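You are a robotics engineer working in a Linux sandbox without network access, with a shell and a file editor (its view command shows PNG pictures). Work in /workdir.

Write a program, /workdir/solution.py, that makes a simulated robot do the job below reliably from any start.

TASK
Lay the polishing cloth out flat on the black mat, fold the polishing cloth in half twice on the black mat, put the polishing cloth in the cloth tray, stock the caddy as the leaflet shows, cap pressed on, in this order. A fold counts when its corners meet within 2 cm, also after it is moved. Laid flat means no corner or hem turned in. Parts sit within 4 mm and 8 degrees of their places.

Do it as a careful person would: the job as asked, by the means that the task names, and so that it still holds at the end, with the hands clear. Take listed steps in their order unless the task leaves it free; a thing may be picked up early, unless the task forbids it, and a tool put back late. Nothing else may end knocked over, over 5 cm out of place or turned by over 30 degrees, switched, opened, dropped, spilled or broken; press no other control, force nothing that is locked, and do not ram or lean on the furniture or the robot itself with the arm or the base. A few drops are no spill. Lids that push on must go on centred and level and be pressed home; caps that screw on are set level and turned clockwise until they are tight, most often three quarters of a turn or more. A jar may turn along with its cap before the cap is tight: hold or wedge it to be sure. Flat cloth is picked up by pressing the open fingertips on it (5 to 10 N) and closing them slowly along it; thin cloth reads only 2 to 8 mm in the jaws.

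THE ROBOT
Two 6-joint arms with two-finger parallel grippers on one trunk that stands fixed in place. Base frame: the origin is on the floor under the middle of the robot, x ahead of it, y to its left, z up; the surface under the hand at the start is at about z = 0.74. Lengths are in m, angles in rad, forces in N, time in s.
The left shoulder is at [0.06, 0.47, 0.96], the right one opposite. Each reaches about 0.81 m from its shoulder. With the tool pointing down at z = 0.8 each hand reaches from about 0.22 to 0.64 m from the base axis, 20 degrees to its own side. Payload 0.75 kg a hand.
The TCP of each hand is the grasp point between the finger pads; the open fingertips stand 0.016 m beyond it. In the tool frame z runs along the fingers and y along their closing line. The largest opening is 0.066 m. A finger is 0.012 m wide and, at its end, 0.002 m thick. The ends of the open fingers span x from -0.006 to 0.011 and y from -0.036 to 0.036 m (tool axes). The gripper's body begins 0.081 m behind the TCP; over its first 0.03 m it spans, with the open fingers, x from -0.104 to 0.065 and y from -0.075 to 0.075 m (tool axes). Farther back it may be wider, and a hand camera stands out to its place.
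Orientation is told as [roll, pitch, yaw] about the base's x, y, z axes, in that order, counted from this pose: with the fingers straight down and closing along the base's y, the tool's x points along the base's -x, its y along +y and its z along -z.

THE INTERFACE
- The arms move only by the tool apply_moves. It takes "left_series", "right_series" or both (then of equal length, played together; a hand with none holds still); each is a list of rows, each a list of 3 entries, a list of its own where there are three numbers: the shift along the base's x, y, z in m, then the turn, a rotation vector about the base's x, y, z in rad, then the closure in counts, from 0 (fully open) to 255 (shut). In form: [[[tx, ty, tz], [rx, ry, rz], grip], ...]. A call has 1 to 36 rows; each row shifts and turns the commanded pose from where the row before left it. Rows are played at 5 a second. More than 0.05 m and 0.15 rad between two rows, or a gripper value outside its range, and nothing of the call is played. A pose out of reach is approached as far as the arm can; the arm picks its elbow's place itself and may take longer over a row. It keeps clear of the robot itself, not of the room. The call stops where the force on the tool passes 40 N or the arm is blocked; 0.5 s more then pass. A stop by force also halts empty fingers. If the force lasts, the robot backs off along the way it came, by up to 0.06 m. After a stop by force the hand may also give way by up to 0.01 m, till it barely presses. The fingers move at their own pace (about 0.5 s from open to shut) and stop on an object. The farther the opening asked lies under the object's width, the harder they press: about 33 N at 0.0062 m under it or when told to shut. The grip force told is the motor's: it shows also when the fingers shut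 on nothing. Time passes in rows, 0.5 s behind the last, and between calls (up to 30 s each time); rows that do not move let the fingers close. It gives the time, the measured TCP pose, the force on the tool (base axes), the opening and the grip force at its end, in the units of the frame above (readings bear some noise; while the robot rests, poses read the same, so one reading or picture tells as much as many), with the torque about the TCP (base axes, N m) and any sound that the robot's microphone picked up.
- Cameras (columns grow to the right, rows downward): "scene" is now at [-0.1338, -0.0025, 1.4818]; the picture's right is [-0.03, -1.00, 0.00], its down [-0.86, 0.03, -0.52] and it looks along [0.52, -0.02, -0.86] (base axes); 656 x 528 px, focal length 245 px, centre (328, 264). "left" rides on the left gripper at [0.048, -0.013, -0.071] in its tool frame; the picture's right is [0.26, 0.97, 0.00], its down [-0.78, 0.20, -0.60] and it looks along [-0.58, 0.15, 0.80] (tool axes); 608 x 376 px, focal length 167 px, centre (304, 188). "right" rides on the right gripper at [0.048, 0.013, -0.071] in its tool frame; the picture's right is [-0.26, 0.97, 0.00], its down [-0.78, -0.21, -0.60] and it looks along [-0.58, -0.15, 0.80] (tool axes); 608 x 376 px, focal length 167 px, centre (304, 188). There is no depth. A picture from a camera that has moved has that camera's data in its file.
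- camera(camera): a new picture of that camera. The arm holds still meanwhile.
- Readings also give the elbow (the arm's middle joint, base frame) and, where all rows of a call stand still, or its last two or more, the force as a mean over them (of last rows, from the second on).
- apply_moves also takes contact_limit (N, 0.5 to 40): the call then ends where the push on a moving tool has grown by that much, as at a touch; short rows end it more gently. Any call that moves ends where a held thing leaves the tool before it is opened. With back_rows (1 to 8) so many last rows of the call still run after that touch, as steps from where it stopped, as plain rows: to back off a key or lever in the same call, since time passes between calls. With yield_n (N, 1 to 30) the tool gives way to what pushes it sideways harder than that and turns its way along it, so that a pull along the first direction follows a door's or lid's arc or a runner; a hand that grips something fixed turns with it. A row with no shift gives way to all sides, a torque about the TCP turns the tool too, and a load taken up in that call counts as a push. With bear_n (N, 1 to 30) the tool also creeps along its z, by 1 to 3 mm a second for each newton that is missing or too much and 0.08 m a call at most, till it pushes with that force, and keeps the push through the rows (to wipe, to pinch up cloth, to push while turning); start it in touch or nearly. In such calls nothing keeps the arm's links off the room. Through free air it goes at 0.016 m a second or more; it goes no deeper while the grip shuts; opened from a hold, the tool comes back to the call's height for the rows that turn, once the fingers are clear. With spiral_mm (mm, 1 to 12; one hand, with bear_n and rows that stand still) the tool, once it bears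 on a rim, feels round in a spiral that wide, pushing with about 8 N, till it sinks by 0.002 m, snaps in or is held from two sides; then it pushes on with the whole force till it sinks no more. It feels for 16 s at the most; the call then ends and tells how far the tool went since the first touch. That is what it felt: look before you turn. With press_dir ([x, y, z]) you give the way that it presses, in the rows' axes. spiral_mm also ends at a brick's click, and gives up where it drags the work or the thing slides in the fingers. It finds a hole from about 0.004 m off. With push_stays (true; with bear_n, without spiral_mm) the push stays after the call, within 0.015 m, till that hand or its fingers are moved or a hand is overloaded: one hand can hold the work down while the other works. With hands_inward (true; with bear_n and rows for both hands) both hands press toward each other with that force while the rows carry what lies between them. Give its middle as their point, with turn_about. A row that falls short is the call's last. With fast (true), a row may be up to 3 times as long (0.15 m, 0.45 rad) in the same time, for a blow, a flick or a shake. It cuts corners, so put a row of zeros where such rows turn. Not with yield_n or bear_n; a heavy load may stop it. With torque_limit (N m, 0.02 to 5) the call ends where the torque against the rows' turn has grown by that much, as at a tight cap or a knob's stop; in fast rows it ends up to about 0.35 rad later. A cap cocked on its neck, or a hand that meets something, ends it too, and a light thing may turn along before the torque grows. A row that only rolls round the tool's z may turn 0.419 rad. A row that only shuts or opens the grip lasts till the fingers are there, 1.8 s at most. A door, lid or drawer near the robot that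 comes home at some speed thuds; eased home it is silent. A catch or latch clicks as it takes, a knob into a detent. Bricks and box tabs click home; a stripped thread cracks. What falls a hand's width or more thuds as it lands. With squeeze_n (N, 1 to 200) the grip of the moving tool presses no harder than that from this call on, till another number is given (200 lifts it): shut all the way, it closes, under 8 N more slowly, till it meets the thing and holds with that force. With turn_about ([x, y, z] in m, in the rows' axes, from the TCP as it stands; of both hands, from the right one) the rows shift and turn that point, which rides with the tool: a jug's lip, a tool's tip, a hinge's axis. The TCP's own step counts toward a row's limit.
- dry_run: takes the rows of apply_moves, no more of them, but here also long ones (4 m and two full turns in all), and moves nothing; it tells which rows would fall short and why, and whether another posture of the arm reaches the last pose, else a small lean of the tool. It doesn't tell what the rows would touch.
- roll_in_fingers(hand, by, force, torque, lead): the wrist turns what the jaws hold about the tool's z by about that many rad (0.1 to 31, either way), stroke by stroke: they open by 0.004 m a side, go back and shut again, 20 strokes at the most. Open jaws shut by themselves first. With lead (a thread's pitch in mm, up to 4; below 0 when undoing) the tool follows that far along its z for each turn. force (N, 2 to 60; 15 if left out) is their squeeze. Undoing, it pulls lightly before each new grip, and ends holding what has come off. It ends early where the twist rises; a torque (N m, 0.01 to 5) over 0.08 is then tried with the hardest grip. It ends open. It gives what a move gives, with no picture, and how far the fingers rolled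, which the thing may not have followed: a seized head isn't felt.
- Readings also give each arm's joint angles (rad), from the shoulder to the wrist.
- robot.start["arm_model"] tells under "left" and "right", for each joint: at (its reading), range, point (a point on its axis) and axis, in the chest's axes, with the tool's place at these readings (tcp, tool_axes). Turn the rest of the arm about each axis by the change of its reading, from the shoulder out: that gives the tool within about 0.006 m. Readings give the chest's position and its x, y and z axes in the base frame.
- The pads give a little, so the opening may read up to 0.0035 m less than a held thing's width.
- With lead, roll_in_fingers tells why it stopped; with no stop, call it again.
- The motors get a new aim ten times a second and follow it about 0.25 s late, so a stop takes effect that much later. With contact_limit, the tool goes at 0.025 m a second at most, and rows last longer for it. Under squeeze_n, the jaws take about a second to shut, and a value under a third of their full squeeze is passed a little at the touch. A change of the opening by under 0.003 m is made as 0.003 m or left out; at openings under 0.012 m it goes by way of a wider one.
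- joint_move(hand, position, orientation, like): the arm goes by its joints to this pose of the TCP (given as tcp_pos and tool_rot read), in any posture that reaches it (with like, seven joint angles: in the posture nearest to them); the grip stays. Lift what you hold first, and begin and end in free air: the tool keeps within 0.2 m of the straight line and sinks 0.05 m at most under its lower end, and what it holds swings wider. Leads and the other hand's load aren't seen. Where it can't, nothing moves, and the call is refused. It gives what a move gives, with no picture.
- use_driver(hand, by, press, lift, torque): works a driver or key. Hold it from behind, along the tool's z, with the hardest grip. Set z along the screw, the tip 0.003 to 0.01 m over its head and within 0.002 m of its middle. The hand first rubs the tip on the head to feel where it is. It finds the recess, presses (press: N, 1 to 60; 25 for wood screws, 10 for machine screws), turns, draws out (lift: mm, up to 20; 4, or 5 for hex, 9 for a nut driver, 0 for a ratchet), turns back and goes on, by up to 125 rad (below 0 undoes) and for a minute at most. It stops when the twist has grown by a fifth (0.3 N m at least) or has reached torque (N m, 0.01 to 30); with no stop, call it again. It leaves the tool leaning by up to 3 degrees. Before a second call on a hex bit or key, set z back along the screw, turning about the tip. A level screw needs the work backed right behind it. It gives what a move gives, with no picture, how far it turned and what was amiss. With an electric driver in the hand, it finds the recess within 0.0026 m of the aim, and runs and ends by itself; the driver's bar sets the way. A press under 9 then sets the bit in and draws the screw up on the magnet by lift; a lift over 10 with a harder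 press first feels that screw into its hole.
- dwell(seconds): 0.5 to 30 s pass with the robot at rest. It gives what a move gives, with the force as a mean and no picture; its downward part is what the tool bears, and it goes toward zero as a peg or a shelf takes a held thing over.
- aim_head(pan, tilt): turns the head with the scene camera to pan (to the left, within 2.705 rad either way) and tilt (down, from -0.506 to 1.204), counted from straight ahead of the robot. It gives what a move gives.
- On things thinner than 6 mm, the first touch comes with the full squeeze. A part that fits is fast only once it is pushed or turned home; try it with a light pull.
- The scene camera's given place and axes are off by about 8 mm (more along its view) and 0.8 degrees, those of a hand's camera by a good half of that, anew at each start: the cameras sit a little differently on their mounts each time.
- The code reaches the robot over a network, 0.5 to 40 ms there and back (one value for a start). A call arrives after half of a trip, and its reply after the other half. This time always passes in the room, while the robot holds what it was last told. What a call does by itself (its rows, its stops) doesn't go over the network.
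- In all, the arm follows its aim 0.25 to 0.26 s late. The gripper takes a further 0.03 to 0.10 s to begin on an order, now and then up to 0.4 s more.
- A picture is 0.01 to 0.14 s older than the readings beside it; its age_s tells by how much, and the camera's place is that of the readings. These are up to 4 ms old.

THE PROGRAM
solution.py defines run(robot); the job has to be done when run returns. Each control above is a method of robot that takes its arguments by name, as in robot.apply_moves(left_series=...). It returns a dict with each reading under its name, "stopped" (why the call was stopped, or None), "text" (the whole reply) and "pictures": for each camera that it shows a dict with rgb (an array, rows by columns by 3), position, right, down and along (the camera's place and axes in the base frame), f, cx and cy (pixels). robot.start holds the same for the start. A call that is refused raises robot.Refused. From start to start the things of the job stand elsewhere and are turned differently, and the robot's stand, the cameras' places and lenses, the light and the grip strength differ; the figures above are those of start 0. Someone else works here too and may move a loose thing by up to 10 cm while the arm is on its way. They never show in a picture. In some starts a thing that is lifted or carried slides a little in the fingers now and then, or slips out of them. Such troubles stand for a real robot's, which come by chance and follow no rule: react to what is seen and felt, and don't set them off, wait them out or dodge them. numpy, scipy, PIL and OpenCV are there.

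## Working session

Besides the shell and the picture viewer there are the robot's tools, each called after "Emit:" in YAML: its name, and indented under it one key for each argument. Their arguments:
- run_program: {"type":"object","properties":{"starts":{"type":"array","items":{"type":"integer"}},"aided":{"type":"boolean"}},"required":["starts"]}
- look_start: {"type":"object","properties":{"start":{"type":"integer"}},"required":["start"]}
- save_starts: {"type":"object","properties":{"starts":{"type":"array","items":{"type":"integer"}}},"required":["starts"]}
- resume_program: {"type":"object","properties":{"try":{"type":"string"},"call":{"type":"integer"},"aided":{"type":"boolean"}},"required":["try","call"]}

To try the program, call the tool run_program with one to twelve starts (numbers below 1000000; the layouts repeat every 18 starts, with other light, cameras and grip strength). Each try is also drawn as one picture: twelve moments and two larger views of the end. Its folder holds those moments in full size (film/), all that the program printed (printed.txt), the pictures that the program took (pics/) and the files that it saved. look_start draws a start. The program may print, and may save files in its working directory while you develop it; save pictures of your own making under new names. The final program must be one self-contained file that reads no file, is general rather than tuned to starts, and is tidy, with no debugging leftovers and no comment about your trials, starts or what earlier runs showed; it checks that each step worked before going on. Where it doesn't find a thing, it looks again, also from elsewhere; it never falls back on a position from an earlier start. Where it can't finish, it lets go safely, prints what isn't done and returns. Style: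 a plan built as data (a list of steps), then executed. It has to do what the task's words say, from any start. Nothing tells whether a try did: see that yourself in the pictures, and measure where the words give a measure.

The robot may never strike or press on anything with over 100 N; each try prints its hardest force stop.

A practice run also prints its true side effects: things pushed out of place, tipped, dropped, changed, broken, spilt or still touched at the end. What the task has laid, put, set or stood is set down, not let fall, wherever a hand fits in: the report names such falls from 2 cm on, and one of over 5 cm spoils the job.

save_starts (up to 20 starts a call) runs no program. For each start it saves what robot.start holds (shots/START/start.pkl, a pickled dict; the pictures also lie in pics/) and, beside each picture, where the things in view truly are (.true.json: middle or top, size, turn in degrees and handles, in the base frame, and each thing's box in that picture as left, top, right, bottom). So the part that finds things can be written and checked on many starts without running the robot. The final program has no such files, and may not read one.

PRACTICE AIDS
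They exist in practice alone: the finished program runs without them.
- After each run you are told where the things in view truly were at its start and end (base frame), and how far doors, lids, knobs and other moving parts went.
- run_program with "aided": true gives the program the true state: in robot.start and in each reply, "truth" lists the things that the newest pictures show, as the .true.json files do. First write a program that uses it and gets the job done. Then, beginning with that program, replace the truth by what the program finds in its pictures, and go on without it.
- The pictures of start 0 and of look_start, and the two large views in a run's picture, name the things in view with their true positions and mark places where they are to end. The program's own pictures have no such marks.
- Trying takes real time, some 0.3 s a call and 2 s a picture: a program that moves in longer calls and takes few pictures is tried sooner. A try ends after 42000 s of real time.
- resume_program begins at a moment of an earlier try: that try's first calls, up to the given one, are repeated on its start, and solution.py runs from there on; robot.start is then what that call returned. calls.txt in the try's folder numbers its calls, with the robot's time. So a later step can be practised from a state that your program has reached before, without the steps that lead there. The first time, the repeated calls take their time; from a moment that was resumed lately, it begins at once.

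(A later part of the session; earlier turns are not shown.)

View /workdir/v/a.png

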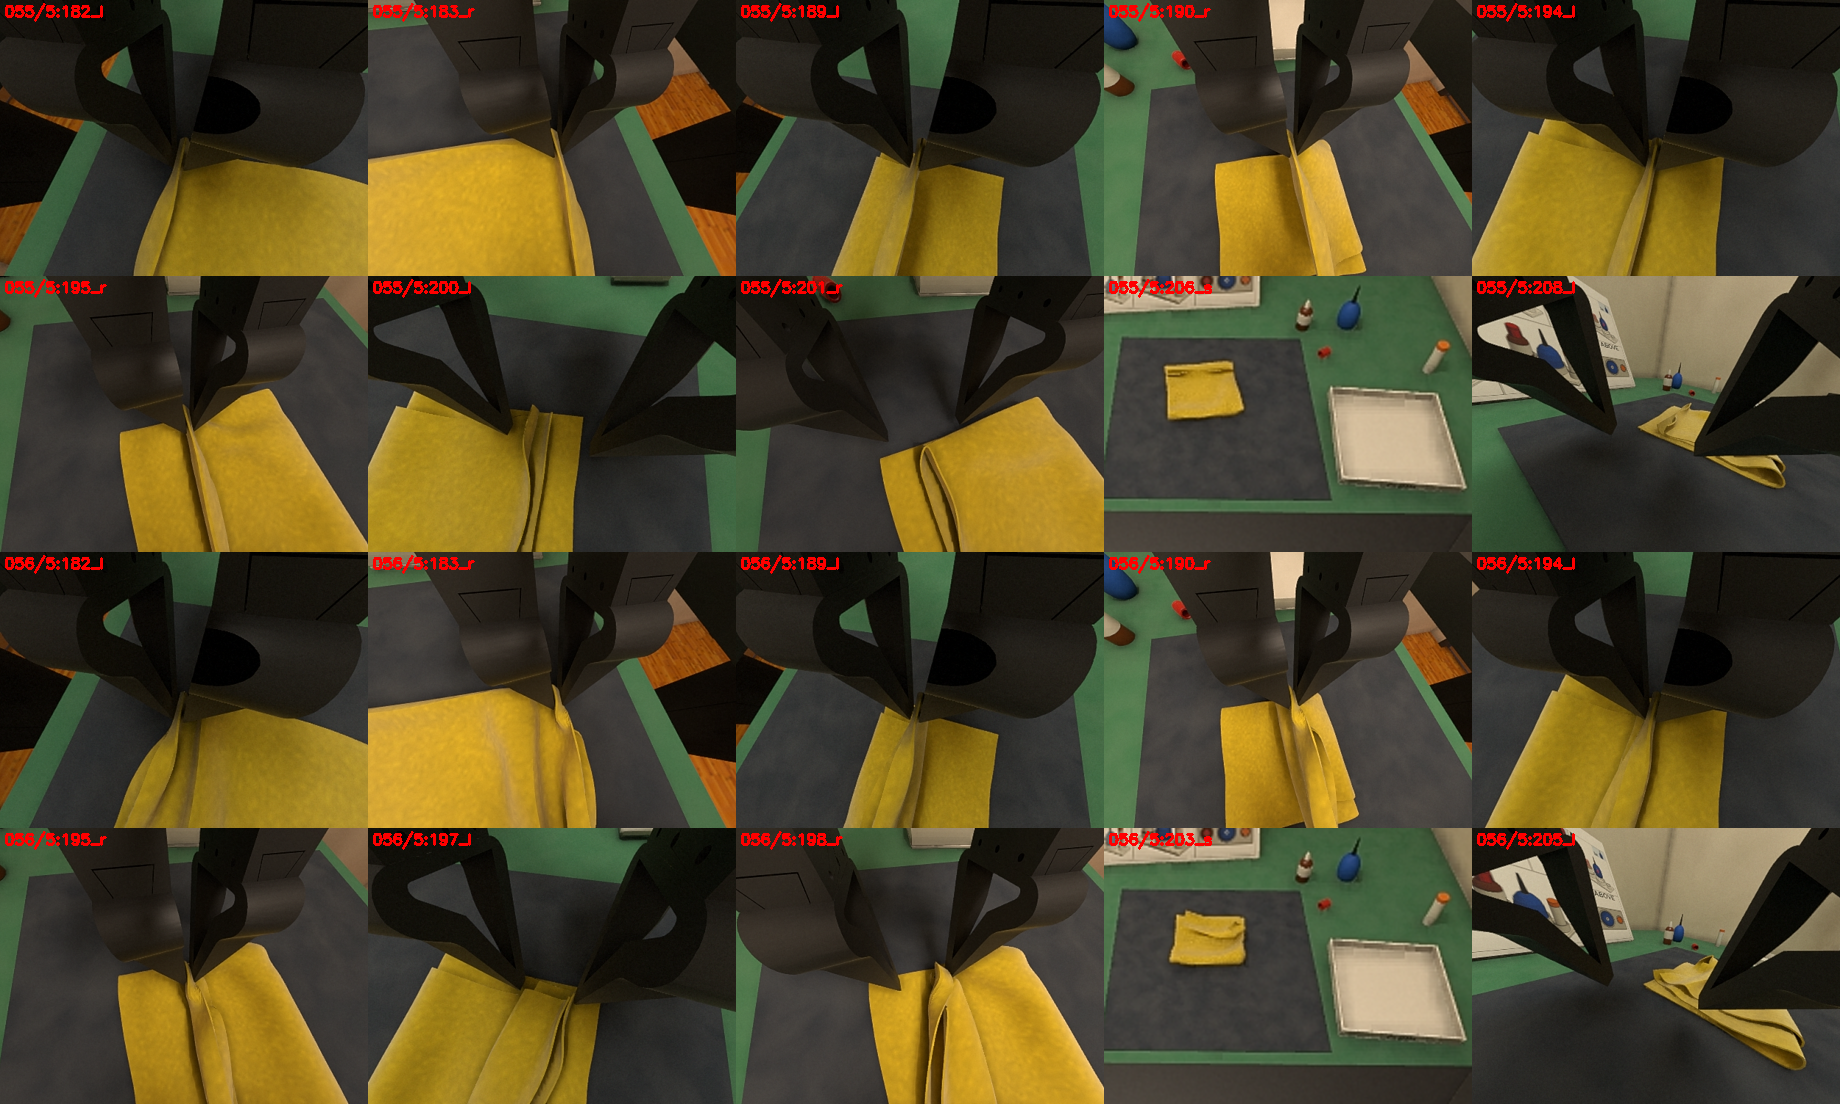

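```bash
cd /workdir; ls dev dev/src; wc -l dev/src/*
```

```text
dev:
build.py
c1.py
c10.py
c11.py
c12.py
c13.py
c2.py
c3.py
c4.py
c5.py
c6.py
c7.py
c8.py
c9.py
c9b.py
cl.py
cz.py
dbg.py
hs.py
lib.py
mix.py
old
poses.pkl
sheet.py
src
t1.py
t2.py
t3.py
t4.py
t5.py
x1.py
x10.py
x11.py
x12.py
x13.py
x14.py
x15.py
x16.py
x17.py
x18.py
x19.py
x2.py
x20.py
x21.py
x22.py
x23.py
x24.py
x25.py
x26.py
x27.py
x28.py
x29.py
x3.py
x4.py
x5.py
x6.py
x7.py
x8.py
x9.py
xh.py
zl.py
zoom.py

dev/src:
00_base.py
10_arm.py
20_calib.py
25_survey.py
30_see.py
40_cloth.py
   80 dev/src/00_base.py
  325 dev/src/10_arm.py
  191 dev/src/20_calib.py
   69 dev/src/25_survey.py
  145 dev/src/30_see.py
  314 dev/src/40_cloth.py
 1124 total
```

```bash
cd /workdir; cat dev/src/00_base.py dev/src/10_arm.py
```

```text
"""Fold the polishing cloth, put it in its tray and stock the cleaning caddy."""
import itertools
from dataclasses import dataclass

import cv2
import numpy as np
from scipy import ndimage
from scipy.optimize import least_squares
from scipy.spatial.transform import Rotation

TABLE = 0.74
MAT_TOP = TABLE + 0.002
MAT_SIDE = 0.42
UP = np.array([0.0, 0.0, 1.0])
HANDS = ("left", "right")


class Failed(Exception):
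    """A step that did not work."""


# ---------------------------------------------------------------- geometry

def rot_z(a):
    c, s = np.cos(a), np.sin(a)
    return np.array([[c, -s, 0.0], [s, c, 0.0], [0.0, 0.0, 1.0]])


def rot_y(a):
    c, s = np.cos(a), np.sin(a)
    return np.array([[c, 0.0, s], [0.0, 1.0, 0.0], [-s, 0.0, c]])


def turn(vector):
    return cv2.Rodrigues(np.asarray(vector, float))[0]


def turn_vector(matrix):
    return Rotation.from_matrix(matrix).as_rotvec()


def unit(v):
    v = np.asarray(v, float)
    return v / max(np.linalg.norm(v), 1e-12)


def wrap(a):
    return (a + np.pi) % (2 * np.pi) - np.pi


def bearing(v):
    return np.arctan2(v[1], v[0])


def heading(a):
    return np.array([np.cos(a), np.sin(a), 0.0])


def quarters(yaw):
    """The four ways of a square turned by `yaw`: back, right, ahead, left."""
    return np.array([heading(yaw + k * np.pi / 2) for k in (2, 3, 0, 1)])


def at_height(p, z):
    return np.array([p[0], p[1], z])


def apart(a, b):
    """Level distance of two places."""
    return float(np.hypot(a[0] - b[0], a[1] - b[1]))


FINGERS_DOWN = np.diag([-1.0, 1.0, -1.0])


def tool_axes(yaw, lean=0.0):
    """Fingers closing level, across the way `yaw`, and leaning that way by `lean`."""
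    return rot_z(yaw) @ rot_y(-lean) @ FINGERS_DOWN


# ---------------------------------------------------------------- arms

UPPER_ARM = np.array([0.05955, 0.0, 0.3])
FOREARM = 0.3
HAND_LENGTH = 0.1997
JOINT_LOW = np.array([-3.0, -1.75, 0.36, -3.0, -1.75, -2.98])
JOINT_HIGH = np.array([3.0, 1.19, 3.04, 3.0, 2.12, 2.98])
JOINT_PLAY = np.array([2.0, 8.5, 6.0, 1.0, 2.0, 3.5]) * 1e-3
JOINT_STIFFNESS = np.array([90.0, 205.0, 265.0, 45.0, 105.0, 20.0])
ARM_ERROR_SPREAD = np.r_[[0.008] * 3, [0.006] * 2, 0.015, 0.008, 0.008, [0.04] * 3,
                         [0.006] * 3, [0.006] * 3]
NO_ERROR = np.zeros(len(ARM_ERROR_SPREAD))
OPENING = 0.066
FINGERTIP = np.array([0.0035, 0.0, 0.016])
# The hand as balls in the tool's frame: x, y, z, radius. A finger's y counts from its pad.
FINGER_BALLS = np.array([[0.003, 0.001, 0.011, 0.005], [0.003, 0.004, -0.002, 0.007],
                         [0.002, 0.008, -0.020, 0.011], [0.0, 0.013, -0.042, 0.018],
                         [0.0, 0.016, -0.066, 0.022]])
HAND_BALLS = np.array([[0.0, 0.048, -0.100, 0.030], [0.0, -0.048, -0.100, 0.030],
                       [0.0, 0.0, -0.105, 0.038], [0.052, 0.0, -0.078, 0.022],
                       [-0.050, 0.0, -0.135, 0.030], [-0.095, 0.012, -0.125, 0.032],
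                       [-0.095, -0.012, -0.125, 0.032], [0.0, 0.0, -0.150, 0.040]])


def read_axes(angles):
    return Rotation.from_euler("xyz", angles).as_matrix() @ FINGERS_DOWN


def picture_axes(picture):
    u, _, v = np.linalg.svd(np.stack([picture["right"], picture["down"], picture["along"]], 1))
    return u @ v


class Arm:
    """Kinematics of one arm. `error` holds the shoulder's shift and tilt, the joints'
    offsets and the shift and turn of the camera's mount."""

    def __init__(self, name, start):
        self.name = name
        self.side = 1 if name == "left" else -1
        self.shoulder = np.add(start["chest position"], start["arm_model"][name]["point"][1])
        self.error = NO_ERROR
        self.lead = np.zeros(6)
        self.push = np.zeros(6)
        self.grip = 0
        self.read(start)
        picture = start["pictures"][name]
        place, axes = self.forward(self.joints, NO_ERROR)
        self.mount = axes.T @ (picture["position"] - place), axes.T @ picture_axes(picture)

    def read(self, reply):
        q, s = reply[self.name + "_joint angles"], -self.side
        self.joints = self.refine(np.array([s * q[0], q[1], q[3], s * q[4], q[5], s * q[6]]),
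                                  reply[self.name + "_tcp_pos"],
                                  read_axes(reply[self.name + "_tool_rot"]))
        self.width = reply[self.name + "_width"]
        self.force = np.array(reply[self.name + "_contact_force"])

    def refine(self, joints, place, axes):
        """Coarse joint readings, sharpened by the pose read with them."""
        def miss(q):
            p, r = self.forward(q, NO_ERROR)
            return np.r_[p - place, 0.2 * turn_vector(r @ axes.T)]
        now = miss(joints)
        slope = np.stack([(miss(joints + d) - now) / 1e-5 for d in 1e-5 * np.eye(6)], 1)
        return joints - np.linalg.solve(slope.T @ slope + 1e-3 * np.eye(6), slope.T @ now)

    def chain(self, joints, error=None):
        """Elbow, wrist and the tool's axes."""
        e = self.error if error is None else error
        q = joints + e[5:11]
        waist = turn([e[3], e[4], 0.0]) @ rot_z(q[0])
        elbow = self.shoulder + e[:3] + waist @ rot_y(q[1]) @ UPPER_ARM
        forearm = waist @ rot_y(q[1] + q[2])
        axes = forearm @ rot_z(q[3]) @ rot_y(q[4]) @ rot_z(q[5])
        return elbow, elbow + FOREARM * forearm[:, 2], axes

    def forward(self, joints, error=None):
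        _, wrist, axes = self.chain(joints, error)
        return wrist + HAND_LENGTH * axes[:, 2], axes

    def camera_pose(self, joints, error=None):
        e = self.error if error is None else error
        place, axes = self.forward(joints, e)
        return place + axes @ (self.mount[0] + e[11:14]), axes @ turn(e[14:17]) @ self.mount[1]

    def inverse(self, place, axes, near=None):
        """Joint readings for a true pose, the wrist unrolled or else nearest to `near`."""
        e = self.error
        base = turn([e[3], e[4], 0.0])
        wrist = base.T @ (place - HAND_LENGTH * axes[:, 2] - self.shoulder - e[:3])
        upper, span = np.linalg.norm(UPPER_ARM), np.linalg.norm(wrist)
        cosine = (span ** 2 - upper ** 2 - FOREARM ** 2) / (2 * upper * FOREARM)
        if abs(cosine) >= 1:
            return None
        bend, crook = np.arccos(cosine), np.arctan2(UPPER_ARM[0], UPPER_ARM[2])
        waist = bearing(wrist)
        lift = (np.arctan2(np.hypot(wrist[0], wrist[1]), wrist[2]) - crook
                - np.arctan2(FOREARM * np.sin(bend), upper + FOREARM * cosine))
        m = (base @ rot_z(waist) @ rot_y(lift + bend + crook)).T @ axes
        roll, pitch = np.arctan2(m[1, 2], m[0, 2]), np.arccos(np.clip(m[2, 2], -1, 1))
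        options = []
        for r, p in ((roll, pitch), (wrap(roll + np.pi), -pitch)):
            rest = (rot_z(r) @ rot_y(p)).T @ m
            options.append(np.array([waist, lift, bend + crook, r, p, bearing(rest[:, 0])]) - e[5:11])
        best = min(options, key=lambda q: abs(q[3] - (0.0 if near is None else near[3])))
        return best if (best > JOINT_LOW).all() and (best < JOINT_HIGH).all() else None

    @property
    def pose(self):
        return self.forward(self.joints)

    @property
    def place(self):
        return self.pose[0]

    @property
    def tip(self):
        place, axes = self.pose
        return place + axes @ FINGERTIP

    def give(self, force, offset):
        """How far the soft joints give when the tool's point `offset` pushes with `force`."""
        poses = [self.forward(self.joints + d) for d in np.r_[np.zeros((1, 6)), 1e-5 * np.eye(6)]]
        points = np.array([place + axes @ offset for place, axes in poses])
        return (points[1:] - points[0]) @ force / 1e-5 / JOINT_STIFFNESS

    def balls(self, joints, width):
        """Middles and radii of balls that fill the fingers, the hand and the forearm."""
        elbow, wrist, axes = self.chain(joints)
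        finger = FINGER_BALLS + [0.0, width / 2, 0.0, 0.0]
        hand = np.r_[finger, finger * [1, -1, 1, 1], HAND_BALLS]
        middles = wrist + (hand[:, :3] + [0.0, 0.0, HAND_LENGTH]) @ axes.T
        return np.r_[middles, np.linspace(wrist, elbow, 6)], np.r_[hand[:, 3], [0.05] * 6]

    def outward(self, place):
        return bearing(np.asarray(place)[:2] - self.shoulder[:2])

    def strain(self, pose):
        """Grows as a pose nears full stretch, a straight wrist or a joint's end."""
        q = self.inverse(*pose)
        if q is None or q[2] < 0.42:
            return np.inf
        return (4 * max(0.0, 0.75 - q[2]) + 4 * max(0.0, 0.4 - q[4]) + 0.2 * abs(q[3])
                + max(0.0, abs(q[5]) - 2.2))

    def within_reach(self, point, axes, offset=FINGERTIP):
        """The pose with the tool's point `offset` at `point`, leaning outward if it has to."""
        hinge = np.cross(heading(self.outward(point)), UP)
        for elbow, lean in itertools.product((0.55, 0.4), np.arange(0.0, 1.0, 0.03)):
            leaning = turn(lean * hinge) @ axes
            joints = self.inverse(point - leaning @ offset, leaning)
            if joints is not None and joints[2] > elbow:
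                return point - leaning @ offset, leaning
        raise Failed(f"a place is out of the {self.name} arm's reach")


def gap_between(a, b):
    """The least gap of two sets of balls."""
    return float((np.linalg.norm(a[0][:, None] - b[0], axis=2) - a[1][:, None] - b[1]).min())


def closure(width):
    return int(round(np.clip(255 * (1 - width / OPENING), 0, 255)))


def blend(a, b, share):
    return a[0] + share * (b[0] - a[0]), turn(share * turn_vector(b[1] @ a[1].T)) @ a[1]


def steps_between(a, b, pace):
    """Rows needed from one pose to the next at `pace` metres a row."""
    spin = np.linalg.norm(turn_vector(b[1] @ a[1].T))
    return max(np.linalg.norm(b[0] - a[0]) / pace, spin / min(0.11, 6 * pace))


class Rig:
    """The robot, moved in true poses."""

    def __init__(self, robot):
        self.robot = robot
        self.arms = {name: Arm(name, robot.start) for name in HANDS}
        self.left, self.right = self.arms["left"], self.arms["right"]
        self.scene_error = np.zeros(6)

    def call(self, control, **arguments):
        try:
            reply = getattr(self.robot, control)(**arguments)
        except self.robot.Refused as refusal:
            raise Failed(f"the robot refused a move ({refusal})") from None
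        for arm in self.arms.values():
            arm.read(reply)
            if reply["stopped"]:
                arm.push, arm.lead = np.zeros(6), np.zeros(6)
        return reply

    def rows(self, arm, path):
        """Rows along a joint path, led by the joints' friction."""
        rows, before = [], arm.joints
        aim = arm.forward(before + arm.lead, NO_ERROR)
        for joints in path:
            arm.lead = np.clip(arm.lead + 8 * (joints - before), -JOINT_PLAY, JOINT_PLAY)
            place, axes = arm.forward(joints + arm.lead, NO_ERROR)
            shift, spin = place - aim[0], turn_vector(axes @ aim[1].T)
            share = min(1.0, 0.0495 / (np.linalg.norm(shift) + 1e-9),
                        0.148 / (np.linalg.norm(spin) + 1e-9))
            rows.append([(share * shift).tolist(), (share * spin).tolist(), arm.grip])
            aim, before = (aim[0] + share * shift, turn(share * spin) @ aim[1]), joints
        return rows

    def play(self, paths, **options):
        """Runs joint paths of equal length; tells why they were stopped, if they were."""
        series = {arm.name + "_series": self.rows(arm, path) for arm, path in paths.items()}
        for first in range(0, len(next(iter(series.values()))), 36):
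            part = {name: rows[first:first + 36] for name, rows in series.items()}
            stopped = self.call("apply_moves", **part, **options)["stopped"]
            if stopped:
                return stopped
        return None

    def follow(self, routes, pace=0.025, **options):
        """Straight lines through each arm's poses, the arms keeping in step."""
        poses = {arm: [arm.pose] + list(route) for arm, route in routes.items()}
        paths = {arm: [arm.joints] for arm in routes}
        for leg in range(len(next(iter(routes.values())))):
            count = max(steps_between(p[leg], p[leg + 1], pace) for p in poses.values())
            count = max(1, int(np.ceil(count - 0.05)))
            for (arm, p), k in itertools.product(poses.items(), range(1, count + 1)):
                joints = arm.inverse(*blend(p[leg], p[leg + 1], k / count), near=paths[arm][-1])
                if joints is None and k == count:
                    raise Failed(f"a place is out of the {arm.name} arm's reach")
                paths[arm].append(paths[arm][-1] if joints is None else joints)
        return self.play({arm: path[1:] for arm, path in paths.items()}, **options)

    def settle(self, goals, within=0.001, tries=4):
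        """Corrects what the soft joints have left undone."""
        for _ in range(tries):
            off = {arm: [goal] for arm, goal in goals.items()
                   if steps_between(arm.pose, goal, within) > 1}
            if not off or self.follow(off):
                break

    def swing(self, goals, pace=0.04):
        """Goes by the joints, through free air."""
        ends = {arm: arm.inverse(*goal) for arm, goal in goals.items()}
        if any(end is None for end in ends.values()):
            raise Failed("a place is out of reach")
        plain = {arm: end for arm, end in ends.items() if min(arm.joints[4], end[4]) > 0.12}
        count = 1
        for arm, end in plain.items():
            poses = [arm.forward(q) for q in np.linspace(arm.joints, end, 9)]
            longest = max(steps_between(a, b, pace) for a, b in zip(poses, poses[1:]))
            count = max(count, int(np.ceil(8 * longest)))
        if plain and self.play({arm: np.linspace(arm.joints, end, count + 1)[1:] for arm, end in plain.items()}):
            raise Failed("a hand was stopped on its way")
        for arm, end in ends.items():
            if arm not in plain or np.abs(arm.joints - end).max() > 0.3:
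                self.take_posture(arm, end)

    def take_posture(self, arm, joints):
        place, axes = arm.forward(joints, NO_ERROR)
        q, s, before = joints.tolist(), -arm.side, arm.joints
        self.call("joint_move", hand=arm.name, position=place.tolist(),
                  orientation=Rotation.from_matrix(axes @ FINGERS_DOWN).as_euler("xyz").tolist(),
                  like=[s * q[0], q[1], 0.0, q[2], s * q[3], q[4], s * q[5]])
        arm.lead = JOINT_PLAY * np.sign(joints - before)
        if np.linalg.norm(arm.place - arm.forward(joints)[0]) > 0.04:
            raise Failed(f"the {arm.name} arm did not arrive")

    def stand(self, closures, **options):
        """Rows that only work the fingers."""
        series = {}
        for arm, values in closures.items():
            series[arm.name + "_series"] = [[[0, 0, 0], [0, 0, 0], int(v)] for v in values]
            arm.grip = int(values[-1])
        return self.call("apply_moves", **series, **options)

    def bear(self, forces, offset=FINGERTIP):
        """Aims the joints so far beyond where they are that the tools push straight, without drift."""
        series = {}
        for arm, force in forces.items():
            push = arm.give(force, offset)
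            old, new = (arm.forward(arm.joints + q, NO_ERROR) for q in (arm.push, push))
            count = int(np.ceil(steps_between(old, new, 0.006))) + 1
            row = [((new[0] - old[0]) / count).tolist(), (turn_vector(new[1] @ old[1].T) / count).tolist(), arm.grip]
            series[arm], arm.push = [row] * count, push
        length = max(map(len, series.values())) + 2
        return self.call("apply_moves", **{
            arm.name + "_series": rows + [[[0, 0, 0], [0, 0, 0], arm.grip]] * (length - len(rows))
            for arm, rows in series.items()})["stopped"]

    def press(self, arms, force, offset=FINGERTIP):
        """Comes down from just above a surface till each tool bears on it with about `force`."""
        asked = dict.fromkeys(arms, 0.0)
        missing = dict.fromkeys(arms, force + 2.0)
        for _ in range(6):
            asked = {arm: asked[arm] + missing[arm] for arm in missing}
            if self.bear({arm: -value * UP for arm, value in asked.items()}, offset):
                raise Failed("a hand struck something")
            missing = {arm: force - arm.force[2] for arm in asked if abs(force - arm.force[2]) > 0.2 * force}
            if not missing:
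                break

    def ease(self, arms):
        self.bear({arm: np.zeros(3) for arm in arms})

    def nudge(self, shifts, closures=None, rows=2):
        """Shifts the commanded poses, whatever the hands touch, while the fingers go to `closures`."""
        series = {}
        for arm, shift in shifts.items():
            last = arm.grip if closures is None else closures
            grips, arm.grip = np.linspace(arm.grip, last, rows + 1)[1:], last
            series[arm.name + "_series"] = [[(shift / rows).tolist(), [0, 0, 0], int(g)] for g in grips]
        return self.call("apply_moves", **series)["stopped"]

    def open_to(self, arms, width):
        self.stand({arm: [closure(width)] * 2 for arm in arms})

    def look(self, arm=None):
        """A picture from a hand's camera, or else from the head's."""
        name = arm.name if arm else "scene"
        picture = self.robot.camera(camera=name)["pictures"][name]
        return View(self, arm, picture)
```

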